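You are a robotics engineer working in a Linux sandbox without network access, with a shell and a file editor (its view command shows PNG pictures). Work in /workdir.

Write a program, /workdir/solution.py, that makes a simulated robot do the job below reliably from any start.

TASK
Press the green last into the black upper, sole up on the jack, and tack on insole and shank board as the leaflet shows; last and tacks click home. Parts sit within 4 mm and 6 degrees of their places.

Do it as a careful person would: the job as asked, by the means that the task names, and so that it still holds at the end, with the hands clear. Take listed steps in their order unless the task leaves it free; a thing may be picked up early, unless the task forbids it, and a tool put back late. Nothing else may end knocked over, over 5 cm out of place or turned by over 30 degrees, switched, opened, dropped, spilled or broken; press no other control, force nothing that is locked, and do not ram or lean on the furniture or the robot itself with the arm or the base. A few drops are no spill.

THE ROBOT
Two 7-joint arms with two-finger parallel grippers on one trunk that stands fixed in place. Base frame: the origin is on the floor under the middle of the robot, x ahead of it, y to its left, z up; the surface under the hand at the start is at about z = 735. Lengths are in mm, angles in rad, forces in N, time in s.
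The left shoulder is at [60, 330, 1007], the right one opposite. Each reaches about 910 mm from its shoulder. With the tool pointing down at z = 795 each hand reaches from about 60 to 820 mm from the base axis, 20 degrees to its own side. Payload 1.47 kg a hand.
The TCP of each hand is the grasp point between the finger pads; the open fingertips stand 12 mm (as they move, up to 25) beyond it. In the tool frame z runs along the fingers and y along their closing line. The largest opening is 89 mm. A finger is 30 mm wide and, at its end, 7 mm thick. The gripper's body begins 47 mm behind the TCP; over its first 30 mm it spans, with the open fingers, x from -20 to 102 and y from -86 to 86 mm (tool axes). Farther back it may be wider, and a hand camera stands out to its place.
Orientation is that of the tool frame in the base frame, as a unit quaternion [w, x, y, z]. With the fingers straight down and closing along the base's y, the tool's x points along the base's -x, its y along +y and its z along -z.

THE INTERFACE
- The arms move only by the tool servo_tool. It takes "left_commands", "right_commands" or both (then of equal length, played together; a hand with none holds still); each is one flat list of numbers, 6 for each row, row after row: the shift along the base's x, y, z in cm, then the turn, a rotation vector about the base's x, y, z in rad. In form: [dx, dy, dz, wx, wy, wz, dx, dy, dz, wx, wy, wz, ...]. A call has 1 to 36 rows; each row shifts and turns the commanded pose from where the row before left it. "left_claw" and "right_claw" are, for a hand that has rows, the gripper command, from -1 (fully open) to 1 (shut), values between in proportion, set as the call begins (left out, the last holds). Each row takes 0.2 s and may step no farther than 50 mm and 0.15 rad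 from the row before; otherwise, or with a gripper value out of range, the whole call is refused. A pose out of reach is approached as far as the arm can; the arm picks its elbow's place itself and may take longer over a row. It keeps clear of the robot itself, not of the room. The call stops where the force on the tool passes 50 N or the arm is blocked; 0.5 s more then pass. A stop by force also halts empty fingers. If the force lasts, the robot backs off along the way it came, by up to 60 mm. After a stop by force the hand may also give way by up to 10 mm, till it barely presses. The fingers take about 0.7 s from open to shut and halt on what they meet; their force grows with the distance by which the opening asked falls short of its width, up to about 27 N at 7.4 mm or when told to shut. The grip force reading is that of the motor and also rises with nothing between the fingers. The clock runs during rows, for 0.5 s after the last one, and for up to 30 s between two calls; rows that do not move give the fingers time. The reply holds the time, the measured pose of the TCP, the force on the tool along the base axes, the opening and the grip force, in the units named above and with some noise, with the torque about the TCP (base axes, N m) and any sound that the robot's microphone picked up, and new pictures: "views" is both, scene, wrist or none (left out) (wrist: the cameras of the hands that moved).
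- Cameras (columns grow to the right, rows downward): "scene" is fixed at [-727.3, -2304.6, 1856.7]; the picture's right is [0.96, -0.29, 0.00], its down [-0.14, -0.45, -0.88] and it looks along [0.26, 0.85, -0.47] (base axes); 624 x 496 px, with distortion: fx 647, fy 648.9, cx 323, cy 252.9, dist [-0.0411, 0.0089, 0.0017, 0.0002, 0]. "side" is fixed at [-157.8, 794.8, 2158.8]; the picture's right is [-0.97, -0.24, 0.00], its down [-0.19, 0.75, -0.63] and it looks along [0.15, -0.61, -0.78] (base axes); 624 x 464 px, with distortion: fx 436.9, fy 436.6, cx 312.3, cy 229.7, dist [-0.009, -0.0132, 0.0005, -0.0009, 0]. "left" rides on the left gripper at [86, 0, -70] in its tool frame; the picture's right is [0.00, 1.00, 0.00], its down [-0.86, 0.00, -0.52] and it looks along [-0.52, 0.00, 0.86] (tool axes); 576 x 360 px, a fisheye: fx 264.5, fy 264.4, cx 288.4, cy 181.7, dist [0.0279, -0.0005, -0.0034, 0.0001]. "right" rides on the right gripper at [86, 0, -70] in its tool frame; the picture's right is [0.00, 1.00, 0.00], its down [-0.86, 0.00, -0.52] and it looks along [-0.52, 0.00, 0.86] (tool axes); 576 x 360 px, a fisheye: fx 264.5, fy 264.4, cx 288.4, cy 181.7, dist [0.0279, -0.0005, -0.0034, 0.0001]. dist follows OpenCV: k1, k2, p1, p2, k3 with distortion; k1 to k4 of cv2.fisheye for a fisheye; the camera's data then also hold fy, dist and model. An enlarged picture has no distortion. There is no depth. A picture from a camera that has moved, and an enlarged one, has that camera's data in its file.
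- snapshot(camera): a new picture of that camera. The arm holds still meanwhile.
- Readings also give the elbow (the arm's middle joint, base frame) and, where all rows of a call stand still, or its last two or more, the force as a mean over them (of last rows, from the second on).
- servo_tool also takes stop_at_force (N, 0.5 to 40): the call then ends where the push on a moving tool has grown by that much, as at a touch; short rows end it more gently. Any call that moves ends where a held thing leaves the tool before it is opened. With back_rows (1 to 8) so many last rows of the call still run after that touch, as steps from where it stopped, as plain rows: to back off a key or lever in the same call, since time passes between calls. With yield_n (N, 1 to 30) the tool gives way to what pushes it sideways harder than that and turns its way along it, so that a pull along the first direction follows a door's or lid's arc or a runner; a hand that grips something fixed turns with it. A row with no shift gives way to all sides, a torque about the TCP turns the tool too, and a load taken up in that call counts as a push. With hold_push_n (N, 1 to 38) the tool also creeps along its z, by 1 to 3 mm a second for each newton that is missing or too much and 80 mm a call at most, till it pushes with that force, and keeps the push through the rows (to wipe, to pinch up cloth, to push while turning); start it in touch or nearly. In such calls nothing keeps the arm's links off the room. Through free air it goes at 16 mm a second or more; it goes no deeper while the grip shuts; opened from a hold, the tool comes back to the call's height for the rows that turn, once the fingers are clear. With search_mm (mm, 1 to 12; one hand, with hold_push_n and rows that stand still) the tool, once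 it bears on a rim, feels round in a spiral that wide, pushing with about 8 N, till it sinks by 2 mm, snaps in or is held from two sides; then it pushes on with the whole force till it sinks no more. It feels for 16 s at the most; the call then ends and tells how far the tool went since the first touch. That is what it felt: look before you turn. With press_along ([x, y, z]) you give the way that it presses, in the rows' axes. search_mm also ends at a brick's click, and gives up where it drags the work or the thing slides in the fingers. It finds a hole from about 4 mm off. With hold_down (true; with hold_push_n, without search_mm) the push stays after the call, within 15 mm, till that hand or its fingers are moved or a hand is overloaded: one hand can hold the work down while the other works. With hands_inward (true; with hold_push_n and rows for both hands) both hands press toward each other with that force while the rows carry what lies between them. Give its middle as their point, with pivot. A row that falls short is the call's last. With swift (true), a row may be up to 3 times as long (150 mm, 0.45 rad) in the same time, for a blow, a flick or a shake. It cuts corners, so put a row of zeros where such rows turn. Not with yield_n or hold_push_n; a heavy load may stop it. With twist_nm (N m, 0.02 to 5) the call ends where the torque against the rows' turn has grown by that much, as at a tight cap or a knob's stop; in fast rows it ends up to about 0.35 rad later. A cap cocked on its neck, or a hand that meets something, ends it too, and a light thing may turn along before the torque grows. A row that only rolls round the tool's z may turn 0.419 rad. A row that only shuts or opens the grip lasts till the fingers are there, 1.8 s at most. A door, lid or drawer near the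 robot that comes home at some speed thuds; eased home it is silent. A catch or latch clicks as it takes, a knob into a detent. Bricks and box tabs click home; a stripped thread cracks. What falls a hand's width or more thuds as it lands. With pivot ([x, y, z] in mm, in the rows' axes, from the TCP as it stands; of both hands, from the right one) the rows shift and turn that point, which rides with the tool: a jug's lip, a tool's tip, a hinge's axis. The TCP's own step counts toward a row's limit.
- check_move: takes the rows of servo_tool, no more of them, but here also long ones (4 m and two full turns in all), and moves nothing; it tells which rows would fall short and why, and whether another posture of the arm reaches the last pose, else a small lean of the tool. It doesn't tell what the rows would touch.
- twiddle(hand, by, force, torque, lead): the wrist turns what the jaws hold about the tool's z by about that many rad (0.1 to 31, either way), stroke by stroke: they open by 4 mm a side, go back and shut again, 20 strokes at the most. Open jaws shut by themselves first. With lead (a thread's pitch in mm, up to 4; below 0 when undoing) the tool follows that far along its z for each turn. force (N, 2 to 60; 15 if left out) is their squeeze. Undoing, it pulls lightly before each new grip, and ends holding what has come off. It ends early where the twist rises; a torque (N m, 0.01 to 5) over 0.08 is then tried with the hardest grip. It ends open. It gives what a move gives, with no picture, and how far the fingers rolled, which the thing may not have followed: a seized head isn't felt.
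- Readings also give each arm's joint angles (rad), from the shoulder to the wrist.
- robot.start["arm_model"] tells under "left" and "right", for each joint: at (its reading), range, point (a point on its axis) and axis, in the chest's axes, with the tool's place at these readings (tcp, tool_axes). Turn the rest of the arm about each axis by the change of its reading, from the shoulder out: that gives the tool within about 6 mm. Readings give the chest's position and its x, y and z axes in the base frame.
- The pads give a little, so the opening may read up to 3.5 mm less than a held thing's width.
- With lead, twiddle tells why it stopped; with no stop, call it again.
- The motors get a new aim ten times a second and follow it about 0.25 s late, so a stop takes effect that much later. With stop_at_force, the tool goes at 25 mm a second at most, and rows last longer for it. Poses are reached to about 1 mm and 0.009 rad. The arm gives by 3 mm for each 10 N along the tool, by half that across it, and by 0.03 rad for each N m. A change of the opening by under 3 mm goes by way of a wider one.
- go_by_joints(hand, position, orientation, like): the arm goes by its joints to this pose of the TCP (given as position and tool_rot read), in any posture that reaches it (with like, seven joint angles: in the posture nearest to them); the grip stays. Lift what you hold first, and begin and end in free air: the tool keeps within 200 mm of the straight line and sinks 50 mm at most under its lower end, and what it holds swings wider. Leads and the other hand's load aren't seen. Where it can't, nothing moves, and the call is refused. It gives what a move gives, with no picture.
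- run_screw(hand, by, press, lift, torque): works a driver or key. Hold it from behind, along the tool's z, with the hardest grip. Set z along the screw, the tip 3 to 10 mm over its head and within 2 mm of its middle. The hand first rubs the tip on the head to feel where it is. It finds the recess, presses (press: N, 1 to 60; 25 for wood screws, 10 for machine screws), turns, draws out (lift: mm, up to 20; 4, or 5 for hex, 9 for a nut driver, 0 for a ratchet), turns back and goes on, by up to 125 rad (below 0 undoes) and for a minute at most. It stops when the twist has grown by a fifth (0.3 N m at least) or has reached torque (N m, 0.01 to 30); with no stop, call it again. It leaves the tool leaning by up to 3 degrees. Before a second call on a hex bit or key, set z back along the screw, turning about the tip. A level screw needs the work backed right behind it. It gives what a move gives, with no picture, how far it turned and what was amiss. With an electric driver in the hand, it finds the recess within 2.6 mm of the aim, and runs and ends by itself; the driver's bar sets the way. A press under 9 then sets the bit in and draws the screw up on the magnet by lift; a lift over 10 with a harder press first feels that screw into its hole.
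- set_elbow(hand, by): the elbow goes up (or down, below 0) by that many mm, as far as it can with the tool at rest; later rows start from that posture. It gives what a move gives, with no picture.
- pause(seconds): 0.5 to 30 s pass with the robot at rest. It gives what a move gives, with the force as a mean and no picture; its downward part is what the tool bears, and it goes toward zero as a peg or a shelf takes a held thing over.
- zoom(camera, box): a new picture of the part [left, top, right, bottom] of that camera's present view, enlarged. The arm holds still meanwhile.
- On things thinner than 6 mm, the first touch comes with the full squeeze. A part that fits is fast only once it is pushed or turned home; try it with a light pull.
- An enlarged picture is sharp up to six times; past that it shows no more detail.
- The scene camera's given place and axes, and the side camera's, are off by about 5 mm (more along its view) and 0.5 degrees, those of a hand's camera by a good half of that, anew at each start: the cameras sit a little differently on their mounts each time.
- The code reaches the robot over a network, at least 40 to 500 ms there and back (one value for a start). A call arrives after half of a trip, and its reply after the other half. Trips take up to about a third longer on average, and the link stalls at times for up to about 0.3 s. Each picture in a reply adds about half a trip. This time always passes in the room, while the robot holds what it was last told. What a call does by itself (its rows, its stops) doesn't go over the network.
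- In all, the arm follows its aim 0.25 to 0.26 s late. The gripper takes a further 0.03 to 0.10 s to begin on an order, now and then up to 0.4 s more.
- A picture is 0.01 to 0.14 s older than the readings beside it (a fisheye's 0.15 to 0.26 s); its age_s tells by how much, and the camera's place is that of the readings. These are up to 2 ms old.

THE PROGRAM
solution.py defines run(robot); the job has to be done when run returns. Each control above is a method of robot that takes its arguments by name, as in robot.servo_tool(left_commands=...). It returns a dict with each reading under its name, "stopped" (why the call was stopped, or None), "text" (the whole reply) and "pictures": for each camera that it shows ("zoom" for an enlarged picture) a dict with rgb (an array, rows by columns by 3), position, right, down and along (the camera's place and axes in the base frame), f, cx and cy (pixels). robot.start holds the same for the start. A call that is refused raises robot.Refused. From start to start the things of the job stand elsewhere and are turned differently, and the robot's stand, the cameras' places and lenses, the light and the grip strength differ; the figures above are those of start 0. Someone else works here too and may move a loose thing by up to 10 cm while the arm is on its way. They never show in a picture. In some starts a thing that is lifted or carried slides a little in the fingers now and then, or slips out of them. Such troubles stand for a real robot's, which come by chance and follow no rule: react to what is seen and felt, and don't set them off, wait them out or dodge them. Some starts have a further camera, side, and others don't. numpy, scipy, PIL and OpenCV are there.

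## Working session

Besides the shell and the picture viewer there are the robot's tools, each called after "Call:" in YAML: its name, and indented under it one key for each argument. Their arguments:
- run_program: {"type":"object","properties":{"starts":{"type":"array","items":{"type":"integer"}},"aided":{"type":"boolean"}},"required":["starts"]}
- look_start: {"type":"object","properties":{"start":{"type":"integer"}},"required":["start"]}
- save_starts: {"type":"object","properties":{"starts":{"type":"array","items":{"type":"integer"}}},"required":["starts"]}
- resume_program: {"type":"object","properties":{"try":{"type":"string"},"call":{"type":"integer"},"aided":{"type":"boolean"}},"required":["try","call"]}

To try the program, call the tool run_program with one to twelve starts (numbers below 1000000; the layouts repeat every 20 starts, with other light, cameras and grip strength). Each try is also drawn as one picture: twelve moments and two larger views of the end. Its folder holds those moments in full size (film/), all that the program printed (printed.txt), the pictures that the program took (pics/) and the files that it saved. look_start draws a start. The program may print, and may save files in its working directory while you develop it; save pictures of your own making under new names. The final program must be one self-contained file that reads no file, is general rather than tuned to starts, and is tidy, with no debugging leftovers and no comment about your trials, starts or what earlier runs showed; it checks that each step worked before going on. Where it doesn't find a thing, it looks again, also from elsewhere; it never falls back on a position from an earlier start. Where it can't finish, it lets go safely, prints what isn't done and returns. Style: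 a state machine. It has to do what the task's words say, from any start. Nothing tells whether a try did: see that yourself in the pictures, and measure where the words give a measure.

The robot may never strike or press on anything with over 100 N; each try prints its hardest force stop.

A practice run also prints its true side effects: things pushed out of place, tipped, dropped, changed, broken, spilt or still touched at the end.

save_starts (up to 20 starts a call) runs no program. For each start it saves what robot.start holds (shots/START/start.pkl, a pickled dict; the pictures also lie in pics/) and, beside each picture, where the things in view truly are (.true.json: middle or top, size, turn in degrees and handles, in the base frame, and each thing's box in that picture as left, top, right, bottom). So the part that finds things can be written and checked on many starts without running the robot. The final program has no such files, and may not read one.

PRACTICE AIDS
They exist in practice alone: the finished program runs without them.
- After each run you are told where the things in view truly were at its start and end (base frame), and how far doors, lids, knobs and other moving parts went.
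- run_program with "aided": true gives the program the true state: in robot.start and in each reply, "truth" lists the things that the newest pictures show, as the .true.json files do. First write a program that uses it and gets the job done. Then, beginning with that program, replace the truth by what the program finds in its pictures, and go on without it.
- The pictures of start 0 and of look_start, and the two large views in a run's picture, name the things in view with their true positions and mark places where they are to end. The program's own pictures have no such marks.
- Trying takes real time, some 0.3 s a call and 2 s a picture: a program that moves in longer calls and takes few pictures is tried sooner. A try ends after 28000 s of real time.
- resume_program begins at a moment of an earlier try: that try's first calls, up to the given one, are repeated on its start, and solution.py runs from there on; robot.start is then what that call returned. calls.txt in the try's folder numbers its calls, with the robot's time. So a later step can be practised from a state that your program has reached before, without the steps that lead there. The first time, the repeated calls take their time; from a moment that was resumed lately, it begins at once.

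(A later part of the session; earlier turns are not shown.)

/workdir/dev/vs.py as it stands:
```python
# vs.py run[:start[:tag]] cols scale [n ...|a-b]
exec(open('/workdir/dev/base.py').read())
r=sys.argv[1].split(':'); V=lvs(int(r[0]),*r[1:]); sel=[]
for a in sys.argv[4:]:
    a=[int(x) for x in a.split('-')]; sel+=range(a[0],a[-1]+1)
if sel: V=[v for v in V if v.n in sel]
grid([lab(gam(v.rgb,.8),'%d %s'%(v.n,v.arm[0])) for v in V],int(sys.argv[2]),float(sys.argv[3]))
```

```bash
cd /workdir && for f in dev/e6.py dev/e8.py dev/e9.py dev/e12.py dev/e13.py dev/flip.py dev/e5.py dev/e4.py; do echo "### $f"; cat $f; done; python tab.py | cut -c1-260
```

```text
### dev/e6.py
def run(robot):
    c=Cell(robot); L,R=c.left,c.right
    k=[2.12,1.43,3.44,-0.21,0.23,-0.2,-2.11,-0.25,8.04,-0.24,0.17,-0.33]
    R.mount=Pose(k[:3],spin(np.radians(k[3:6]))); L.mount=Pose(k[6:9],spin(np.radians(k[9:])))
    goal=Pose([507,154.5,859],DOWNWARD)
    c.blocks['jack']=[Block(goal,(-135,135),(-55,55),(0,130))]
    held=Pose([19.5,5,-1],turn(Y,3))
    R.glide(goal.shifted([0,0,110])@held.inv,step=25)
    P=R.pose@held
    vs=[L.look(P@[0,0,30],150,300,[d]) for d in((80,90),(50,90))]
    P,a=fit_shape(LAST,vs,P,[10,10,10,5,5,5]); held=R.pose.inv@P; print(ps(held),a); tr('tack-holed last'); print(P@[0,0,42.5],psu(P))
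    R.glide(goal.shifted([0,0,50])@held.inv,step=15); L.picture(goal.p,150); tr('tack-holed last','moulded upper')
    R.weigh(); show(R)
    print(R.feel(goal@held.inv,3)); show(R); L.picture(goal.p,150); tr('tack-holed last','moulded upper')
    R.claw(OPEN); show(R); L.picture(goal.p,150); tr('tack-holed last','moulded upper')
    R.glide(R.pose.shifted([0,0,60])); R.claw(0); show(R)
    R.glide(Pose(goal.p+[-40,0,50],DOWNWARD))
    for f in(3,5,5,5,5,5):
        print(R.feel(Pose(goal.p+[-40,0,5],DOWNWARD),f,step=2)); show(R);L.picture(goal.p,150); tr('tack-holed last','moulded upper')
    print(c.reply['text'])
    R.glide(R.pose.shifted([0,0,100])); R.park()
    for d in((0,0),(30,90),(30,180)): L.look(goal.p,140,260,[d])
    tr('tack-holed last','moulded upper')
### dev/e8.py
def holes(arm,waist,yaw=0,lee=4):
    out=[]
    for x in(0,-95):
        p=waist+turn(Z,yaw)@[x,0,0]; v=arm.picture(p,22); u=find_spot(v,p,lee)
        out.append(v.on_plane(u,p))
    return Pose(out[0],turn(Z,heading(out[0]-out[1])))
def run(robot):
    c=Cell(robot); L,R=c.left,c.right
    k=[2.12,1.43,3.44,-0.21,0.23,-0.2,-2.11,-0.25,8.04,-0.24,0.17,-0.33]
    R.mount=Pose(k[:3],spin(np.radians(k[3:6]))); L.mount=Pose(k[6:9],spin(np.radians(k[9:])))
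    goal=Pose([509,155,859],DOWNWARD)
    c.blocks['jack']=[Block(goal,(-135,135),(-55,55),(0,130))]
    L.park()
    top=859
    for name,W,gy,wid in(('punched insole',[500.8,20,752.],2,53),('shank board',[495.3,-70,752.],0,44)):
        grip=Pose([-53,gy,tip_reach(wid)-5.5],DOWNWARD)
        R.claw(wid+14)
        S=Pose([511.8,155.6,top],turn(Z,.6))
        over=S.shifted([0,0,3+4])@grip
        R.travel(over.shifted([0,0,50])); R.glide(over); R.trim(over)
        S=holes(R,S.p,.6); print('seat',ps(S))
        R.glide(over.shifted([0,0,50]))
        P=Pose(W); R.travel((P@grip).shifted([0,0,60])); R.glide((P@grip).shifted([0,0,8]))
        P=holes(R,P.p); print('sheet',ps(P))
        R.glide((P@grip).shifted([0,0,6]))
        t=R.feel(P@grip,2,step=2); show(R,str(t)); R.weigh(); show(R); R.trim(P@grip); show(R); print('want',(P@grip).p)
        R.claw(wid-5); show(R,'shut'); z0=R.pose.p[2]; R.glide(R.pose.shifted([0,0,30]),step=10); show(R)
        held=R.pose.inv@holes(R,P.p+[0,0,R.pose.p[2]-z0]); print('held',ps(held)); tr(name)
        R.glide(R.pose.shifted([0,0,130]),step=30); 
        over=S.shifted([0,0,3+4])@held.inv
        R.glide(over.shifted([0,0,30]),step=30); R.glide(over); R.trim(over)
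        Q=R.pose@held; held=R.pose.inv@holes(R,Q.p,heading(Q.R[:,0])); print('held',ps(held)); tr(name)
        over=S.shifted([0,0,3+4])@held.inv; R.trim(over)
        L.look(goal.p,140,260,[(70,90),(60,90)])
        t=R.feel(over.shifted([0,0,-8]),2,step=1); show(R,str(t)); print(ps(R.pose@held)); L.picture(goal.p,140)
        print('down',ps(holes(R,S.p+[0,0,3],.6)))
        R.claw(wid+10); print('free',ps(holes(R,S.p+[0,0,3],.6))); tr(name,'tack-holed last'); L.picture(goal.p,140)
        R.glide(R.pose.shifted([0,0,60])); top+=3; L.park()
    R.park()
    for x in(-95,0,75): L.look(S.p+[x,0,0],15,170,[(0,0)])
    L.picture(goal.p,140); tr('punched insole','shank board','tack-holed last')
### dev/e9.py
def run(robot):
    c=Cell(robot); L,R=c.left,c.right
    k=[2.12,1.43,3.44,-0.21,0.23,-0.2,-2.11,-0.25,8.04,-0.24,0.17,-0.33]
    R.mount=Pose(k[:3],spin(np.radians(k[3:6]))); L.mount=Pose(k[6:9],spin(np.radians(k[9:])))
    goal=Pose([509,155,859],DOWNWARD)
    c.blocks['jack']=[Block(goal,(-135,135),(-55,55),(12,130)),Block(goal,(-130,130),(-45,45),(0,130))]
    L.park()
    R.travel(Pose([450,-50,900],DOWNWARD))
    p0=R.pose.p; cmd=np.zeros(3)
    for d in ([0,0,0],)*2+([.3,0,0],)*6+([-.3,0,0],)*8+([0,.3,0],)*5+([0,-.3,0],)*7+([0,0,-.3],)*5+([0,0,.3],)*7:
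        r=c.call('servo_tool',right_commands=[*(np.array(d)/10),0,0,0]); cmd+=d
        print(cmd,R.pose.p-p0,np.degrees(rotvec(R.pose.R@DOWNWARD)))
    print(r['text'])
    R.park()
    H=np.array([511.6,155.6,865.])
    L.claw(30)
    T=Pose([331,73,741],turn(Z,45))   # x along pin, origin at head underside
    T=Pose(T@[-0.5,0,0],T.R)
    held=Pose([-16.5,0,tip_reach(12)-5.5],np.diag([-1.,1,-1]))
    G=T@held.inv
    L.travel(G.shifted([0,0,60])); L.glide(G.shifted([0,0,20])); L.picture(T.p,30); tr('insole tack')
    print(L.feel(G.shifted([0,0,-3]),2,step=3)); show(L); L.glide(L.pose.shifted([0,0,.5])); L.picture(T.p,30); show(L)
    L.claw(0); show(L); L.picture(T.p,30); held=L.pose.inv@Pose([*(L.pose@held).p[:2],741],(L.pose@held).R); print(ps(held))
    L.glide(L.pose.shifted([0,0,150]),step=20); L.picture((L.pose@held).p,30)
    for az in(-90,-110,-70):
        W=Pose(H+[0,0,16.5+4],np.column_stack([-Z,np.cross(turn(Z,az)@-X,-Z),turn(Z,az)@-X]))
        G=W@held.inv; q=L.posture(G.shifted([0,0,50])); print(az,G.R[:,2],q,None if q is None else L.clearance(q))
        if q is not None: break
    L.travel(G.shifted([0,0,50]),q); L.glide(G,step=15); show(L)
    L.picture(H+[0,0,10],25)
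    for d in((55,-90),(60,-135),(60,-160)):
        try: R.look(H+[0,0,12],25,200,[d],margin=15)
        except Trouble as e: print(e)
    tr('insole tack')
### dev/e12.py
def run(robot):
    c=Cell(robot); L,R=c.left,c.right
    for t in robot.start['truth']: _truth.setdefault(t['name'],[]).append(t)
    c.bench=815; c.blocks['far']=[Block(Pose([540,0,735]),(0,600),(-900,900),(0,265),.7)]
    def look(a,tag,p,r,dist,dirs,**k):
        try:
            _tag[0]=tag; a.look(np.array(p,float),r,dist,dirs,**k)
        except Trouble as e: print(tag,e)
    L.park(); R.park()
    for a,pts in((L,[(450,400,0),(480,170,0),(680,280,25)]),(R,[(450,-280,0),(480,-30,0),(680,-120,25)])):
        for x,y,t in pts: look(a,'survey',[x,y,735],400,400,[(t,180)])
        a.park()
    T=lambda n:np.array(_truth[n][0]['centre'],float)
    c.blocks['far']=[Block(Pose([T('punched insole')[0]+160,0,735]),(0,600),(-900,900),(0,265),.7)]
    for a,s in((R,-1),(L,1)):
        m=T('punched insole')+[-10,-35,2]
        for t,az,rolls in((0,0,(0,)),(35,90*s,(0,30*s)),(35,180,(-60*s,-30*s,0)),(30,135*s,(70*s,40*s,0))): look(a,'cal',m,125,260,[(t,az),(t-12,az)],rolls=rolls)
        look(a,'jack',T('punched insole')+[0,132,0],170,300,[(0,0),(15,180)])
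        if a is L:
            for n in('moulded upper','tack-holed last'):
                for d in((0,0),(45,90),(45,180)): look(a,n,T(n),160,300,[d,(d[0]-15 if d[0] else 15,d[1] or 180)])
        for t in list(_tacks.values()):
            p=np.array(t['centre'],float)
            if (p[1]>60)==(a is L):
                look(a,'tack',p,45,230,[(0,0),(15,180),(30,180)]); look(a,'tack',p,45,250,[(40,90*s),(40,135*s),(40,180),(40,-90*s)])
        a.park()
### dev/e13.py
def run(robot):
    c=Cell(robot); L,R=c.left,c.right
    c.bench=800; L.park(); R.park()
    I=Pose([450,-30,752])
    for a,s in((R,-1),(L,1)):
        m=I.p+[-10,-35,0]
        for t,az,dist,rolls in((0,0,300,(0,)),(35,90*s,240,(0,30*s)),(0,0,200,(0,)),(35,180,240,(-60*s,-30*s,0)),(30,135*s,240,(70*s,40*s,0)),(30,-90*s,240,(0,30*s)),(25,0,240,(0,30*s))):
            try: v=a.look(m,125,dist,[(t,az),(t-12,az)],rolls=rolls)
            except Trouble: continue
            o=[]
            for k in range(3):
                sg=sight_holes([v],INSOLE.pattern.best(v,I.p,20,1.5,[0])[1],INSOLE.holes,5)
                o.append(fit_holes(sg,I)[0].p-I.p); _tag[0]='settled' if k==1 else ''
                if k<2: c.call('pause',seconds=.5); v=a.picture(m,125)
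            print(a.name[0],*o)
        a.park()
### dev/flip.py
def flip(d,name,dx1,z1,dx2,over2,H,tag,present=True):
    robot=d.r
    U=things(robot.start,name)[0]; u=np.array(U['centre'])
    R=Rz(U['yaw'])@FAR; g=u+Rz(U['yaw'])@[dx1,0,0]; g[2]=735+z1
    jump(d,'left',g+[0,0,150],R)
    d.go('left',g,R,claw=-1,stop_at_force=10); d.snap('left',tag+'g0')
    d.grip('left',1); tr(d.snap('left',tag+'g1'),[name])
    d.go('left',g+[0,0,130],R); tr(d.snap('left',tag+'g2'),[name])
    r=robot.pause(seconds=1);print('weight',r['left_wrist_force'],r['left_torque'])
    hp=np.array([450,90,990.])
    d.go('left',hp,Rx(-90)@FAR); tr(d.snap('left',tag+'g3'),[name])
    # sole plane is z1 beyond the left TCP
    sole=hp+[0,-z1,0]
    t=sole+[dx2-dx1,over2-20,0]
    jump(d,'right',t+[0,-130,0],Rx(90)@FAR); tr(d.snap('right',tag+'h0'),[name]); d.snap('side',tag+'h0s')
    zc(d,'right',tag+'h0z',150)
    d.go('right',t,Rx(90)@FAR,stop_at_force=8); d.snap('right',tag+'h1')
    d.grip('right',1); d.show('left'); d.snap('right',tag+'h2'); d.snap('left',tag+'h2l')
    d.grip('left',-1); tr(d.snap('right',tag+'h3'),[name])
    d.go('left',hp+[0,140,0]); tr(d.snap('left',tag+'h4'),[name])
    d.go('right',[450,0,990],FAR); tr(d.snap('right',tag+'h5'),[name]); d.snap('left',tag+'h6')
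def views(d,tag,cx):
    # right hand holds the part; its middle is cx along tool x and 35 along z
    i=0
    for roll,P in((90,[470,20,1000]),(45,[470,40,1010]),(0,[470,40,1020])):
        R=Rx(roll)@FAR; d.go('right',P,R); c=np.array(P)+R@[cx,0,35]
        for az,tilt in {90:((90,0),(90,30),(90,60),(90,90),(60,60),(120,60),(0,25),(180,25)),45:((90,35),(90,65),(90,90),(60,90),(120,90)),0:((90,70),(90,100),(60,90),(120,90))}[roll]:
            if jump(d,'left',*camview(c,300,az,tilt)) is not None:
                zc(d,'left',tag+'%02d'%i,140)
            i+=1
    jump(d,'left',[420,400,1050],FAR)
### dev/e5.py
def run(robot):
    d=Dev(robot)
    d.go('right',[430,-30,1000],FAR)
    jump(d,'left',*camview([500,154,830],330,0,0)); zc(d,'left','top_u',140)
    jump(d,'right',[400,-330,1050],FAR)
    flip(d,'tack-holed last',-25,55,-15,20,85,'l')
    views(d,'ml',15)
    d.go('right',[450,0,1000],FAR)
    tr(d.snap('right','x'),['tack-holed last'])
### dev/e4.py
def views(d,tag,cx):
    # right hand holds the part; its middle is cx along tool x and 35 along z
    i=0
    for roll,P in((90,[470,20,1000]),(45,[470,40,1010]),(0,[470,40,1020])):
        R=Rx(roll)@FAR; d.go('right',P,R); c=np.array(P)+R@[cx,0,35]
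        for az,tilt in {90:((90,0),(90,30),(90,60),(90,90),(60,60),(120,60),(0,25),(180,25)),45:((90,35),(90,65),(90,90),(60,90),(120,90)),0:((90,70),(90,100),(60,90),(120,90))}[roll]:
            if jump(d,'left',*camview(c,300,az,tilt)) is not None:
                zc(d,'left',tag+'%02d'%i,140)
            i+=1
    jump(d,'left',[420,400,1050],FAR)
def run(robot):
    d=Dev(robot)
    views(d,'mu',17)
    d.go('right',[450,0,990],FAR)
    t=things(d.snap('right','x'),'moulded upper')[0]; print(t)
    p,R=d.pose('right'); off=np.array(t['centre'])-p
    Rw=Rz(-t['yaw']); goal=np.array([507,154.5,824])-Rw@off
    d.go('right',goal+[0,0,90],Rw@R)
    jump(d,'left',*camview([480,154,820],330,90,55))
    zc(d,'left','p0',140); d.snap('right','p0r')
    d.go('right',goal+[0,0,-15],stop_at_force=5); tr(zc(d,'left','p1',140)); tr(d.snap('right','p1r'))
    d.grip('right',-1); tr(d.snap('right','p2r'))
    d.go('right',goal+[0,0,120]); tr(d.snap('right','p3r'));zc(d,'left','p3',140)
== start 0 [343.1, 613.2, 1019.1] [421.1, -192.1, 1016.8] [0.0, 0.0, 1.0, 0.0] [0.0, 0.0, 1.0, 0.0] ['scene', 'right', 'left', 'side']
    insole rest (618.0, -66.0, 742.0) [165.0, 270.0, 14.0] -91.0 0 [735.0, 749.0] {}
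    insole tack (499.0, 73.0, 741.0) [12.0, 12.0, 33.0] 143.0 90 [734.0, 748.0] {}
    insole tack (505.0, -193.0, 741.0) [12.0, 12.0, 33.0] -67.0 90 [735.0, 747.0] {}
    insole tack (748.0, -184.0, 741.0) [12.0, 12.0, 33.0] 106.0 90 [735.0, 747.0] {}
    moulded upper (683.0, 230.0, 773.0) [267.0, 99.0, 76.0] 2.0 180 [735.0, 811.0] {}
    punched insole (619.0, -32.0, 750.0) [248.0, 81.0, 3.0] -1.0 0 [749.0, 752.0] {}
    shank board (563.0, -120.0, 750.0) [135.0, 47.0, 3.0] -1.0 0 [749.0, 752.0] {}
    tack block (630.0, -200.0, 746.0) [40.0, 124.0, 22.0] -90.0 0 [735.0, 757.0] {}
    tack-holed last (660.0, 357.0, 777.0) [252.0, 85.0, 85.0] 0.0 180 [735.0, 820.0] {}
== start 1 [442.5, 135.4, 1058.0] [353.1, -169.1, 1096.1] [0.0, 0.0, 1.0, 0.0] [0.0, 0.0, 1.0, 0.0] ['scene', 'right', 'left', 'side']
    insole rest (534.0, -110.0, 742.0) [165.0, 270.0, 14.0] -90.0 0 [735.0, 749.0] {}
    insole tack (478.0, -221.0, 741.0) [12.0, 12.0, 33.0] 97.0 90 [733.0, 749.0] {}
    insole tack (536.0, -217.0, 741.0) [12.0, 12.0, 33.0] 73.0 90 [735.0, 747.0] {}
    insole tack (664.0, -244.0, 741.0) [12.0, 12.0, 33.0] 124.0 90 [735.0, 747.0] {}
    moulded upper (517.0, 186.0, 773.0) [267.0, 99.0, 76.0] -1.0 180 [735.0, 811.0] {}
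    punched insole (533.0, -76.0, 750.0) [248.0, 81.0, 3.0] 0.0 0 [749.0, 752.0] {}
    shank board (479.0, -166.0, 750.0) [135.0, 47.0, 3.0] 0.0 0 [749.0, 752.0] {}
    tack block (530.0, -250.0, 746.0) [40.0, 124.0, 22.0] -90.0 0 [735.0, 757.0] {}
    tack-holed last (523.0, 304.0, 777.0) [252.0, 85.0, 85.0] 0.0 180 [735.0, 820.0] {}
== start 2 [344.2, 186.8, 1113.6] [439.6, -145.1, 1061.9] [0.0, 0.0, 1.0, 0.0] [0.0, 0.0, 1.0, 0.0] ['scene', 'right', 'left', 'side']
    dark lift (502.0, -325.0, 752.0) [57.0, 55.0, 6.0] 0.0 0 [749.0, 755.0] {}
    insole rest (400.0, -15.0, 742.0) [165.0, 270.0, 14.0] -90.0 0 [735.0, 749.0] {}
    insole tack (282.0, -153.0, 741.0) [12.0, 12.0, 33.0] 97.0 90 [734.0, 748.0] {}
    insole tack (369.0, -120.0, 741.0) [12.0, 12.0, 33.0] 126.0 90 [735.0, 747.0] {}
    insole tack (530.0, -155.0, 741.0) [12.0, 12.0, 33.0] 175.0 90 [735.0, 747.0] {}
    moulded upper (373.0, 288.0, 773.0) [267.0, 99.0, 76.0] 1.0 180 [735.0, 811.0] {}
    punched insole (400.0, 20.0, 750.0) [248.0, 81.0, 3.0] 0.0 0 [749.0, 752.0] {}
    shank board (345.0, -70.0, 750.0) [135.0, 47.0, 3.0] 0.0 0 [749.0, 752.0] {}
    tack block (380.0, -150.0, 746.0) [40.0, 124.0, 22.0] -90.0 0 [735.0, 757.0] {}
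    tack-holed last (454.0, 409.0, 777.0) [252.0, 85.0, 85.0] 2.0 180 [735.0, 820.0] {}
== start 3 [389.4, 42.3, 1060.0] [404.8, -286.0, 1099.5] [0.0, -0.001, 1.0, 0.0] [0.0, 0.0, 1.0, 0.0] ['scene', 'right', 'left', 'side']
    insole rest (509.0, -158.0, 742.0) [165.0, 270.0, 14.0] -88.0 0 [735.0, 749.0] {}
    insole tack (423.0, -282.0, 741.0) [12.0, 12.0, 33.0] 35.0 90 [735.0, 747.0] {}
    insole tack (613.0, -308.0, 741.0) [12.0, 12.0, 33.0] 162.0 90 [735.0, 747.0] {}
    insole tack (657.0, -289.0, 741.0) [12.0, 12.0, 33.0] 63.0 90 [735.0, 747.0] {}
    moulded upper (555.0, 139.0, 773.0) [267.0, 99.0, 76.0] -1.0 180 [735.0, 811.0] {}
    punched insole (508.0, -123.0, 750.0) [248.0, 81.0, 3.0] 2.0 0 [749.0, 752.0] {}
< truncated lines 250-263 >
...97.2, 1036.3] [382.0, -86.7, 1093.8] [0.0, 0.0, 1.0, 0.0] [0.0, 0.0, 1.0, 0.0] ['scene', 'right', 'left', 'side']
    insole rest (500.0, -15.0, 742.0) [165.0, 270.0, 14.0] -90.0 0 [735.0, 749.0] {}
    insole tack (331.0, 73.0, 741.0) [12.0, 12.0, 33.0] -45.0 90 [735.0, 747.0] {}
    insole tack (460.0, -149.0, 757.0) [12.0, 12.0, 33.0] 92.0 0 [740.0, 773.0] {}
    insole tack (557.0, 91.0, 745.0) [12.0, 12.0, 33.0] -40.0 105 [735.0, 756.0] {}
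    lasting leaflet (797.0, 163.0, 868.0) [420.0, 193.0, 265.0] -96.0 0 [735.0, 1000.0] {}
    moulded upper (498.0, 289.0, 773.0) [267.0, 99.0, 76.0] 4.0 180 [735.0, 811.0] {}
    punched insole (500.0, 20.0, 750.0) [248.0, 81.0, 3.0] 0.0 0 [749.0, 752.0] {}
    shank board (445.0, -70.0, 750.0) [135.0, 47.0, 3.0] 0.0 0 [749.0, 752.0] {}
    tack block (460.0, -149.0, 746.0) [40.0, 124.0, 22.0] -88.0 0 [735.0, 757.0] {}
    tack-holed last (451.0, 416.0, 777.0) [252.0, 85.0, 85.0] -2.0 180 [735.0, 820.0] {}
== start 6 [403.1, 227.5, 1030.7] [375.3, -110.8, 1068.7] [0.001, 0.0, 1.0, 0.0] [0.0, 0.0, 1.0, -0.001] ['scene', 'right', 'left', 'side']
    dark lift (502.0, -375.0, 752.0) [57.0, 55.0, 6.0] 0.0 0 [749.0, 755.0] {}
    insole rest (400.0, -65.0, 742.0) [165.0, 270.0, 14.0] -90.0 0 [735.0, 749.0] {}
    insole tack (257.0, -195.0, 741.0) [12.0, 12.0, 33.0] -49.0 90 [735.0, 747.0] {}
    insole tack (380.0, -200.0, 757.0) [12.0, 12.0, 33.0] 90.0 0 [740.0, 773.0] {}
    insole tack (426.0, 47.0, 747.0) [12.0, 12.0, 33.0] 10.0 115 [734.0, 760.0] {}
    lasting leaflet (720.0, 25.0, 868.0) [420.0, 193.0, 265.0] -92.0 0 [735.0, 1000.0] {}
    moulded upper (403.0, 249.0, 773.0) [267.0, 99.0, 76.0] 2.0 180 [735.0, 811.0] {}
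    punched insole (400.0, -30.0, 750.0) [248.0, 81.0, 3.0] 0.0 0 [749.0, 752.0] {}
    shank board (345.0, -120.0, 750.0) [135.0, 47.0, 3.0] 0.0 0 [749.0, 752.0] {}
    tack block (380.0, -200.0, 746.0) [40.0, 124.0, 22.0] -90.0 0 [735.0, 757.0] {}
    tack-holed last (458.0, 370.0, 777.0) [252.0, 85.0, 85.0] -2.0 180 [735.0, 820.0] {}
== start 7 [439.3, 233.7, 1013.5] [440.5, -142.0, 1061.5] [0.0, 0.0, 1.0, 0.0] [0.0, 0.0, 1.0, 0.0] ['scene', 'right', 'left', 'side']
    dark lift (552.0, -275.0, 752.0) [57.0, 55.0, 6.0] 0.0 0 [749.0, 755.0] {}
    insole rest (488.0, 37.0, 742.0) [165.0, 270.0, 14.0] -90.0 0 [735.0, 749.0] {}
    insole tack (335.0, -92.0, 741.0) [12.0, 12.0, 33.0] -134.0 90 [735.0, 747.0] {}
    insole tack (425.0, -130.0, 741.0) [12.0, 12.0, 33.0] -76.0 90 [735.0, 747.0] {}
    insole tack (607.0, -112.0, 741.0) [12.0, 12.0, 33.0] -146.0 90 [735.0, 747.0] {}
    moulded upper (477.0, 331.0, 773.0) [267.0, 99.0, 76.0] 2.0 180 [735.0, 811.0] {}
    punched insole (488.0, 71.0, 750.0) [248.0, 81.0, 3.0] 0.0 0 [749.0, 752.0] {}
    shank board (433.0, -18.0, 750.0) [135.0, 47.0, 3.0] 0.0 0 [749.0, 752.0] {}
    tack block (430.0, -100.0, 746.0) [40.0, 124.0, 22.0] -90.0 0 [735.0, 757.0] {}
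    tack-holed last (423.0, 459.0, 777.0) [252.0, 85.0, 85.0] 3.0 180 [735.0, 820.0] {}
== start 8 [442.1, 286.5, 1043.4] [386.4, -63.2, 1052.4] [0.0, -0.001, 1.0, 0.0] [0.0, 0.0, 1.0, 0.0] ['scene', 'right', 'left', 'side']
    dark lift (502.0, -275.0, 752.0) [57.0, 55.0, 6.0] 0.0 0 [749.0, 755.0] {}
    insole rest (417.0, 22.0, 742.0) [165.0, 270.0, 14.0] -89.0 0 [735.0, 749.0] {}
    insole tack (245.0, -25.0, 741.0) [12.0, 12.0, 33.0] 165.0 90 [735.0, 747.0] {}
    insole tack (407.0, -104.0, 757.0) [12.0, 12.0, 33.0] 92.0 0 [740.0, 773.0] {}
    insole tack (594.0, -104.0, 741.0) [12.0, 12.0, 33.0] -119.0 90 [735.0, 747.0] {}
    lasting leaflet (676.0, 151.0, 868.0) [420.0, 193.0, 265.0] -87.0 0 [735.0, 1000.0] {}
    moulded upper (355.0, 344.0, 773.0) [267.0, 99.0, 76.0] 1.0 180 [735.0, 811.0] {}
    punched insole (417.0, 56.0, 750.0) [248.0, 81.0, 3.0] 1.0 0 [749.0, 752.0] {}
    shank board (364.0, -35.0, 750.0) [135.0, 47.0, 3.0] 1.0 0 [749.0, 752.0] {}
    tack block (407.0, -104.0, 746.0) [40.0, 124.0, 22.0] -88.0 0 [735.0, 757.0] {}
    tack-holed last (389.0, 461.0, 777.0) [252.0, 85.0, 85.0] -2.0 180 [735.0, 820.0] {}
== start 9 [405.8, 222.5, 1042.2] [443.5, -132.5, 1037.0] [0.0, 0.0, 1.0, 0.0] [0.0, 0.0, 1.0, 0.0] ['scene', 'right', 'left', 'side']
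    dark lift (552.0, -325.0, 752.0) [57.0, 55.0, 6.0] 0.0 0 [749.0, 755.0] {}
    insole rest (445.0, -7.0, 742.0) [165.0, 270.0, 14.0] -89.0 0 [735.0, 749.0] {}
    insole tack (341.0, -136.0, 741.0) [12.0, 12.0, 33.0] 151.0 90 [734.0, 748.0] {}
    insole tack (412.0, -158.0, 757.0) [12.0, 12.0, 33.0] 86.0 0 [740.0, 773.0] {}
    insole tack (612.0, -143.0, 741.0) [12.0, 12.0, 33.0] -141.0 90 [735.0, 747.0] {}
    moulded upper (419.0, 286.0, 773.0) [267.0, 99.0, 76.0] 5.0 180 [735.0, 811.0] {}
    punched insole (444.0, 27.0, 750.0) [248.0, 81.0, 3.0] 1.0 0 [749.0, 752.0] {}
    shank board (390.0, -63.0, 750.0) [135.0, 47.0, 3.0] 1.0 0 [749.0, 752.0] {}
    tack block (412.0, -158.0, 746.0) [40.0, 124.0, 22.0] -94.0 0 [735.0, 757.0] {}
    tack-holed last (439.0, 411.0, 777.0) [252.0, 85.0, 85.0] -2.0 180 [735.0, 820.0] {}
== start 10 [419.4, 195.6, 1061.2] [369.6, -129.6, 1085.4] [0.0, 0.0, 1.0, 0.0] [0.0, 0.0, 1.0, 0.0] ['scene', 'right', 'left', 'side']
    insole rest (450.0, -65.0, 742.0) [165.0, 270.0, 14.0] -90.0 0 [735.0, 749.0] {}
    insole tack (296.0, 135.0, 741.0) [12.0, 12.0, 33.0] -169.0 90 [735.0, 747.0] {}
    insole tack (317.0, -192.0, 741.0) [12.0, 12.0, 33.0] -42.0 90 [735.0, 747.0] {}
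    insole tack (634.0, -109.0, 741.0) [12.0, 12.0, 33.0] 73.0 90 [735.0, 747.0] {}
    lasting leaflet (762.0, 174.0, 868.0) [420.0, 193.0, 265.0] -95.0 0 [735.0, 1000.0] {}
    moulded upper (408.0, 244.0, 773.0) [267.0, 99.0, 76.0] -2.0 180 [735.0, 811.0] {}
    punched insole (450.0, -30.0, 750.0) [248.0, 81.0, 3.0] 0.0 0 [749.0, 752.0] {}
    shank board (395.0, -120.0, 750.0) [135.0, 47.0, 3.0] 0.0 0 [749.0, 752.0] {}
    tack block (430.0, -200.0, 746.0) [40.0, 124.0, 22.0] -90.0 0 [735.0, 757.0] {}
    tack-holed last (455.0, 375.0, 777.0) [252.0, 85.0, 85.0] -2.0 180 [735.0, 820.0] {}
== start 11 [385.3, 70.1, 1089.7] [425.0, -305.5, 1056.6] [0.0, 0.0, 1.0, 0.0] [0.0, 0.0, 1.0, 0.0] ['scene', 'right', 'left', 'side']
    dark lift (652.0, -475.0, 752.0) [57.0, 55.0, 6.0] 0.0 0 [749.0, 755.0] {}
    insole rest (539.0, -160.0, 742.0) [165.0, 270.0, 14.0] -92.0 0 [735.0, 749.0] {}
    insole tack (433.0, -294.0, 741.0) [12.0, 12.0, 33.0] 95.0 90 [735.0, 747.0] {}
    insole tack (625.0, -276.0, 741.0) [12.0, 12.0, 33.0] -166.0 90 [733.0, 749.0] {}
    insole tack (654.0, -283.0, 741.0) [12.0, 12.0, 33.0] 52.0 90 [735.0, 747.0] {}
    moulded upper (543.0, 143.0, 773.0) [267.0, 99.0, 76.0] -2.0 180 [735.0, 811.0] {}
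    punched insole (540.0, -125.0, 750.0) [248.0, 81.0, 3.0] -2.0 0 [749.0, 752.0] {}
    shank board (482.0, -213.0, 750.0) [135.0, 47.0, 3.0] -2.0 0 [749.0, 752.0] {}
    tack block (530.0, -300.0, 746.0) [40.0, 124.0, 22.0] -90.0 0 [735.0, 757.0] {}
    tack-holed last (531.0, 267.0, 777.0) [252.0, 85.0, 85.0] -4.0 180 [735.0, 820.0] {}
== start 12 [439.8, 144.6, 1056.0] [416.2, -334.7, 1022.6] [0.0, 0.0, 1.0, 0.0] [0.0, 0.0, 1.0, 0.0] ['scene', 'right', 'left', 'side']
    dark lift (502.0, -425.0, 752.0) [57.0, 55.0, 6.0] 0.0 0 [749.0, 755.0] {}
    insole tack (236.0, -183.0, 741.0) [12.0, 12.0, 33.0] -135.0 90 [735.0, 747.0] {}
    insole tack (254.0, -250.0, 741.0) [12.0, 12.0, 33.0] 10.0 90 [735.0, 747.0] {}
    insole tack (500.0, -252.0, 741.0) [12.0, 12.0, 33.0] -166.0 90 [735.0, 747.0] {}
    moulded upper (421.0, 197.0, 773.0) [267.0, 99.0, 76.0] 0.0 180 [735.0, 811.0] {}
    punched insole (421.0, -92.0, 750.0) [248.0, 81.0, 3.0] 0.0 0 [749.0, 752.0] {}
    shank board (366.0, -182.0, 750.0) [135.0, 47.0, 3.0] 0.0 0 [749.0, 752.0] {}
    tack block (380.0, -250.0, 746.0) [40.0, 124.0, 22.0] -90.0 0 [735.0, 757.0] {}
    tack-holed last (356.0, 317.0, 777.0) [252.0, 85.0, 85.0] -4.0 180 [735.0, 820.0] {}
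== start 13 [399.7, 233.3, 1093.8] [448.7, -113.1, 1037.6] [0.0, -0.001, 1.0, 0.0] [0.0, 0.0, 1.0, 0.0] ['scene', 'right', 'left', 'side']
    dark lift (502.0, -325.0, 752.0) [57.0, 55.0, 6.0] 0.0 0 [749.0, 755.0] {}
    insole rest (412.0, -13.0, 742.0) [165.0, 270.0, 14.0] -86.0 0 [735.0, 749.0] {}
    insole tack (229.0, -108.0, 741.0) [12.0, 12.0, 33.0] 99.0 90 [735.0, 747.0] {}
    insole tack (379.0, -142.0, 757.0) [12.0, 12.0, 33.0] 91.0 0 [740.0, 773.0] {}
    insole tack (598.0, -73.0, 741.0) [12.0, 12.0, 33.0] -168.0 90 [735.0, 747.0] {}
    lasting leaflet (679.0, 214.0, 868.0) [420.0, 193.0, 265.0] -86.0 0 [735.0, 1000.0] {}
    moulded upper (413.0, 282.0, 773.0) [267.0, 99.0, 76.0] 1.0 180 [735.0, 811.0] {}
    punched insole (409.0, 21.0, 750.0) [248.0, 81.0, 3.0] 4.0 0 [749.0, 752.0] {}
    shank board (361.0, -72.0, 750.0) [135.0, 47.0, 3.0] 4.0 0 [749.0, 752.0] {}
    tack block (379.0, -142.0, 746.0) [40.0, 124.0, 22.0] -89.0 0 [735.0, 757.0] {}
    tack-holed last (358.0, 407.0, 777.0) [252.0, 85.0, 85.0] -2.0 180 [735.0, 820.0] {}
== start 14 [461.9, 28.8, 1043.5] [425.4, -279.5, 1071.2] [0.0, 0.0, 1.0, 0.0] [0.0, 0.0, 1.0, 0.0] ['scene', 'right', 'left', 'side']
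    insole rest (407.0, -150.0, 742.0) [165.0, 270.0, 14.0] -90.0 0 [735.0, 749.0] {}
    insole tack (352.0, -287.0, 741.0) [12.0, 12.0, 33.0] 23.0 90 [735.0, 747.0] {}
    insole tack (441.0, -302.0, 757.0) [12.0, 12.0, 33.0] 96.0 0 [740.0, 773.0] {}
    insole tack (602.0, -183.0, 741.0) [12.0, 12.0, 33.0] -35.0 90 [735.0, 747.0] {}
    lasting leaflet (749.0, 85.0, 868.0) [420.0, 193.0, 265.0] -93.0 0 [735.0, 1000.0] {}
    moulded upper (444.0, 141.0, 773.0) [267.0, 99.0, 76.0] 2.0 180 [735.0, 811.0] {}
    punched insole (407.0, -115.0, 750.0) [248.0, 81.0, 3.0] 0.0 0 [749.0, 752.0] {}
    shank board (352.0, -204.0, 750.0) [135.0, 47.0, 3.0] 0.0 0 [749.0, 752.0] {}
    tack block (441.0, -302.0, 746.0) [40.0, 124.0, 22.0] -84.0 0 [735.0, 757.0] {}
    tack-holed last (486.0, 262.0, 777.0) [252.0, 85.0, 85.0] 1.0 180 [735.0, 820.0] {}
== start 15 [446.3, 123.0, 1058.2] [448.6, -246.3, 1006.3] [0.0, 0.0, 1.0, 0.0] [0.0, 0.0, 1.0, 0.0] ['scene', 'right', 'left', 'side']
    dark lift (552.0, -425.0, 752.0) [57.0, 55.0, 6.0] 0.0 0 [749.0, 755.0] {}
    insole rest (450.0, -115.0, 742.0) [165.0, 270.0, 14.0] -90.0 0 [735.0, 749.0] {}
    insole tack (312.0, 15.0, 747.0) [12.0, 12.0, 33.0] -101.0 116 [734.0, 761.0] {}
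    insole tack (318.0, -227.0, 741.0) [12.0, 12.0, 33.0] 94.0 90 [735.0, 747.0] {}
    insole tack (634.0, -212.0, 741.0) [12.0, 12.0, 33.0] 85.0 90 [735.0, 747.0] {}
    moulded upper (523.0, 190.0, 773.0) [267.0, 99.0, 76.0] 4.0 180 [735.0, 811.0] {}
    punched insole (450.0, -80.0, 750.0) [248.0, 81.0, 3.0] 0.0 0 [749.0, 752.0] {}
    shank board (395.0, -170.0, 750.0) [135.0, 47.0, 3.0] 0.0 0 [749.0, 752.0] {}
    tack block (430.0, -250.0, 746.0) [40.0, 124.0, 22.0] -90.0 0 [735.0, 757.0] {}
    tack-holed last (454.0, 316.0, 777.0) [252.0, 85.0, 85.0] -2.0 180 [735.0, 820.0] {}
== start 16 [448.9, 112.8, 1026.6] [348.9, -177.6, 1109.0] [0.0, 0.0, 1.0, 0.0] [0.0, 0.0, 1.0, 0.0] ['scene', 'right', 'left', 'side']
    insole rest (393.0, -60.0, 742.0) [165.0, 270.0, 14.0] -90.0 0 [735.0, 749.0] {}
    insole tack (337.0, -187.0, 741.0) [12.0, 12.0, 33.0] 91.0 90 [734.0, 748.0] {}
    insole tack (385.0, -213.0, 757.0) [12.0, 12.0, 33.0] 91.0 0 [740.0, 773.0] {}
    insole tack (514.0, -200.0, 741.0) [12.0, 12.0, 33.0] -70.0 90 [735.0, 747.0] {}
    lasting leaflet (680.0, 23.0, 868.0) [420.0, 193.0, 265.0] -92.0 0 [735.0, 1000.0] {}
    moulded upper (424.0, 250.0, 773.0) [267.0, 99.0, 76.0] 1.0 180 [735.0, 811.0] {}
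    punched insole (393.0, -25.0, 750.0) [248.0, 81.0, 3.0] 0.0 0 [749.0, 752.0] {}
    shank board (339.0, -115.0, 750.0) [135.0, 47.0, 3.0] 0.0 0 [749.0, 752.0] {}
    tack block (385.0, -213.0, 746.0) [40.0, 124.0, 22.0] -89.0 0 [735.0, 757.0] {}
    tack-holed last (386.0, 362.0, 777.0) [252.0, 85.0, 85.0] 1.0 180 [735.0, 820.0] {}
== start 17 [418.8, 331.4, 1027.0] [386.0, -66.7, 1072.5] [0.0, -0.001, 1.0, 0.0] [0.0, 0.0, 1.0, 0.0] ['scene', 'right', 'left', 'side']
    dark lift (502.0, -275.0, 752.0) [57.0, 55.0, 6.0] 0.0 0 [749.0, 755.0] {}
    insole rest (421.0, 26.0, 742.0) [165.0, 270.0, 14.0] -90.0 0 [735.0, 749.0] {}
    insole tack (241.0, -77.0, 741.0) [12.0, 12.0, 33.0] 65.0 90 [735.0, 747.0] {}
    insole tack (375.0, -93.0, 757.0) [12.0, 12.0, 33.0] 90.0 0 [740.0, 773.0] {}
    insole tack (481.0, -103.0, 741.0) [12.0, 12.0, 33.0] -162.0 90 [735.0, 747.0] {}
    lasting leaflet (697.0, 243.0, 868.0) [420.0, 193.0, 265.0] -98.0 0 [735.0, 1000.0] {}
    moulded upper (347.0, 342.0, 773.0) [267.0, 99.0, 76.0] 0.0 180 [735.0, 811.0] {}
    punched insole (421.0, 61.0, 750.0) [248.0, 81.0, 3.0] 0.0 0 [749.0, 752.0] {}
    shank board (367.0, -29.0, 750.0) [135.0, 47.0, 3.0] 0.0 0 [749.0, 752.0] {}
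    tack block (375.0, -93.0, 746.0) [40.0, 124.0, 22.0] -90.0 0 [735.0, 757.0] {}
    tack-holed last (380.0, 472.0, 777.0) [252.0, 85.0, 85.0] 0.0 180 [735.0, 820.0] {}
== start 18 [373.6, 117.0, 1085.2] [421.7, -279.6, 1026.6] [0.0, 0.0, 1.0, 0.0] [0.0, 0.0, 1.0, 0.0] ['scene', 'right', 'left', 'side']
    dark lift (652.0, -425.0, 752.0) [57.0, 55.0, 6.0] 0.0 0 [749.0, 755.0] {}
    insole rest (558.0, -98.0, 742.0) [165.0, 270.0, 14.0] -90.0 0 [735.0, 749.0] {}
    insole tack (415.0, -255.0, 741.0) [12.0, 12.0, 33.0] 150.0 90 [735.0, 747.0] {}
    insole tack (591.0, -283.0, 741.0) [12.0, 12.0, 33.0] 136.0 90 [733.0, 749.0] {}
    insole tack (648.0, -216.0, 741.0) [12.0, 12.0, 33.0] 128.0 90 [735.0, 747.0] {}
    moulded upper (554.0, 188.0, 773.0) [267.0, 99.0, 76.0] -1.0 180 [735.0, 811.0] {}
    punched insole (558.0, -63.0, 750.0) [248.0, 81.0, 3.0] 0.0 0 [749.0, 752.0] {}
    shank board (503.0, -153.0, 750.0) [135.0, 47.0, 3.0] 0.0 0 [749.0, 752.0] {}
    tack block (531.0, -253.0, 746.0) [40.0, 124.0, 22.0] -90.0 0 [735.0, 757.0] {}
    tack-holed last (573.0, 313.0, 777.0) [252.0, 85.0, 85.0] 1.0 180 [735.0, 820.0] {}
== start 19 [390.8, 248.3, 1055.3] [378.2, -102.0, 1099.5] [0.0, -0.001, 1.0, 0.0] [0.0, 0.0, 1.0, 0.0] ['scene', 'right', 'left', 'side']
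    insole rest (400.0, -65.0, 742.0) [165.0, 270.0, 14.0] -90.0 0 [735.0, 749.0] {}
    insole tack (284.0, 57.0, 753.0) [12.0, 12.0, 33.0] 158.0 90 [745.0, 761.0] {}
    insole tack (342.0, -229.0, 741.0) [12.0, 12.0, 33.0] 4.0 90 [733.0, 749.0] {}
    insole tack (597.0, -130.0, 741.0) [12.0, 12.0, 33.0] -102.0 90 [735.0, 747.0] {}
    lasting leaflet (690.0, 148.0, 868.0) [420.0, 193.0, 265.0] -79.0 0 [735.0, 1000.0] {}
    moulded upper (404.0, 241.0, 773.0) [267.0, 99.0, 76.0] 3.0 180 [735.0, 811.0] {}
    punched insole (400.0, -30.0, 750.0) [248.0, 81.0, 3.0] 0.0 0 [749.0, 752.0] {}
    shank board (345.0, -120.0, 750.0) [135.0, 47.0, 3.0] 0.0 0 [749.0, 752.0] {}
    tack block (343.0, -192.0, 746.0) [40.0, 124.0, 22.0] -89.0 0 [735.0, 757.0] {}
    tack-holed last (364.0, 371.0, 777.0) [252.0, 85.0, 85.0] -4.0 180 [735.0, 820.0] {}
```

```bash
cd /workdir && ls runs runs/018_start19 | head -80; cat runs/018_start19/*.txt | head -60; ls shots/19 shots/19/pics; cat shots/19/pics/000_scene.true.json | head -c 3500; nproc; free -g
```

```text
runs:
002_start1
003_start5
004_start5
005_start5
006_start5
007_start5
008_start5
009_start5
010_start5
011_start5
012_start5
013_start5
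014_start5
015_start5
016_start5
017_start0
017_start1
017_start2
017_start3
018_start0
018_start10
018_start12
018_start15
018_start19
018_start6
019_start10

runs/018_start19:
calls.txt
film
film.png
pics
printed.txt
solution.py
v0004.pkl
v0006.pkl
v0008.pkl
v0011.pkl
v0013.pkl
v0015.pkl
v0018.pkl
v0020.pkl
v0022.pkl
v0024.pkl
v0026.pkl
v0028.pkl
v0030.pkl
v0032.pkl
v0034.pkl
v0036.pkl
v0038.pkl
v0041.pkl
v0043.pkl
v0045.pkl
v0047.pkl
v0049.pkl
v0051.pkl
v0053.pkl
v0056.pkl
v0058.pkl
v0060.pkl
v0062.pkl
1 3.6 s go_by_joints
2 7.2 s go_by_joints
3 8.9 s go_by_joints
4 8.9 s zoom
5 11.0 s go_by_joints
6 11.0 s zoom
7 13.9 s go_by_joints
8 14.0 s zoom
9 17.5 s go_by_joints
10 19.2 s go_by_joints
11 19.3 s zoom
12 22.0 s go_by_joints
13 22.0 s zoom
14 25.2 s go_by_joints
15 25.3 s zoom
16 28.8 s go_by_joints
17 31.4 s go_by_joints
18 31.5 s zoom
19 33.0 s go_by_joints
20 33.0 s zoom
21 36.3 s go_by_joints
22 36.4 s zoom
23 39.0 s go_by_joints
24 39.0 s zoom
25 41.4 s go_by_joints
26 41.5 s zoom
27 42.9 s go_by_joints
28 43.0 s zoom
29 45.3 s go_by_joints
30 45.4 s zoom
31 47.3 s go_by_joints
32 47.4 s zoom
33 49.3 s go_by_joints
34 49.3 s zoom
35 52.3 s go_by_joints
36 52.4 s zoom
37 55.4 s go_by_joints
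38 55.5 s zoom
39 59.5 s go_by_joints
40 62.5 s go_by_joints
41 62.5 s zoom
42 64.0 s go_by_joints
43 64.1 s zoom
44 66.4 s go_by_joints
45 66.4 s zoom
46 68.5 s go_by_joints
47 68.6 s zoom
48 71.9 s go_by_joints
49 72.0 s zoom
50 73.6 s go_by_joints
51 73.7 s zoom
52 76.4 s go_by_joints
53 76.4 s zoom
54 78.5 s go_by_joints
55 81.5 s go_by_joints
56 81.5 s zoom
57 87.3 s go_by_joints
58 87.4 s zoom
59 91.2 s go_by_joints
60 91.2 s zoom
shots/19:
pics
start.pkl

shots/19/pics:
000_left.json
000_left.png
000_left.true.json
000_right.json
000_right.png
000_right.true.json
000_scene.json
000_scene.png
000_scene.true.json
000_side.json
000_side.png
000_side.true.json
{"time_s": 0.0, "things": [{"name": "moulded upper", "centre": [404.0, 241.0, 773.0], "size": [267.0, 99.0, 76.0], "yaw": 3.0, "tilt": 180, "foot_top_z": [735.0, 811.0], "box": [465, 222, 510, 239]}, {"name": "punched insole", "centre": [400.0, -30.0, 750.0], "size": [248.0, 81.0, 3.0], "yaw": 0.0, "tilt": 0, "foot_top_z": [749.0, 752.0], "box": [478, 247, 526, 255]}, {"name": "shank board", "centre": [345.0, -120.0, 750.0], "size": [135.0, 47.0, 3.0], "yaw": 0.0, "tilt": 0, "foot_top_z": [749.0, 752.0], "box": [482, 254, 511, 259]}, {"name": "tack-holed last", "centre": [364.0, 371.0, 777.0], "size": [252.0, 85.0, 85.0], "yaw": -4.0, "tilt": 180, "foot_top_z": [735.0, 820.0], "box": [466, 214, 496, 229]}, {"name": "insole tack", "centre": [284.0, 57.0, 753.0], "size": [12.0, 12.0, 33.0], "yaw": 158.0, "tilt": 90, "foot_top_z": [745.0, 761.0]}, {"name": "insole tack", "centre": [342.0, -229.0, 741.0], "size": [12.0, 12.0, 33.0], "yaw": 4.0, "tilt": 90, "foot_top_z": [733.0, 749.0]}, {"name": "insole tack", "centre": [597.0, -130.0, 741.0], "size": [12.0, 12.0, 33.0], "yaw": -102.0, "tilt": 90, "foot_top_z": [735.0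, 747.0]}, {"name": "insole rest", "centre": [400.0, -65.0, 742.0], "size": [165.0, 270.0, 14.0], "yaw": -90.0, "tilt": 0, "foot_top_z": [735.0, 749.0], "box": [473, 247, 537, 264]}, {"name": "tack block", "centre": [343.0, -192.0, 746.0], "size": [40.0, 124.0, 22.0], "yaw": -89.0, "tilt": 0, "foot_top_z": [735.0, 757.0], "box": [486, 259, 515, 268]}, {"name": "lasting leaflet", "centre": [690.0, 148.0, 868.0], "size": [420.0, 193.0, 265.0], "yaw": -79.0, "tilt": 0, "foot_top_z": [735.0, 1000.0], "box": [509, 191, 594, 260]}, {"name": "cork filler", "centre": [435.0, -288.0, 751.0], "size": [80.0, 54.0, 3.0], "yaw": 0.0, "tilt": 0, "foot_top_z": [749.0, 752.0], "box": [518, 269, 537, 275]}, {"name": "steel shank strip", "centre": [310.0, -288.0, 750.0], "size": [94.0, 14.0, 3.0], "yaw": 0.0, "tilt": 0, "foot_top_z": [749.0, 752.0], "box": [489, 269, 510, 272]}, {"name": "ribbed heel tip", "centre": [348.0, -375.0, 753.0], "size": [55.0, 58.0, 8.0], "yaw": -90.0, "tilt": 0, "foot_top_z": [749.0, 757.0], "box": [507, 276, 523, 284]}, {"name": "tan lift", "centre": [424.0, -375.0, 752.0], "size": [60.0, 59.0, 6.0], "yaw": 0.0, "tilt": 0, "foot_top_z": [749.0, 755.0], "box": [525, 277, 542, 286]}]}2
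               total        used        free      shared  buff/cache   available
Mem:               3           0           3           0           0           3
Swap:              0           0           0
```

View /workdir/start0/pics/000_side.png

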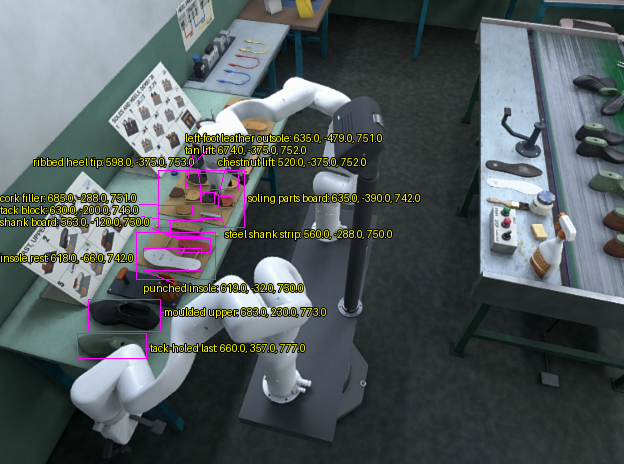

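```bash
cd /workdir && python dev/vs.py 18:19:survey 3 0.9
```

```text
(no output)
```

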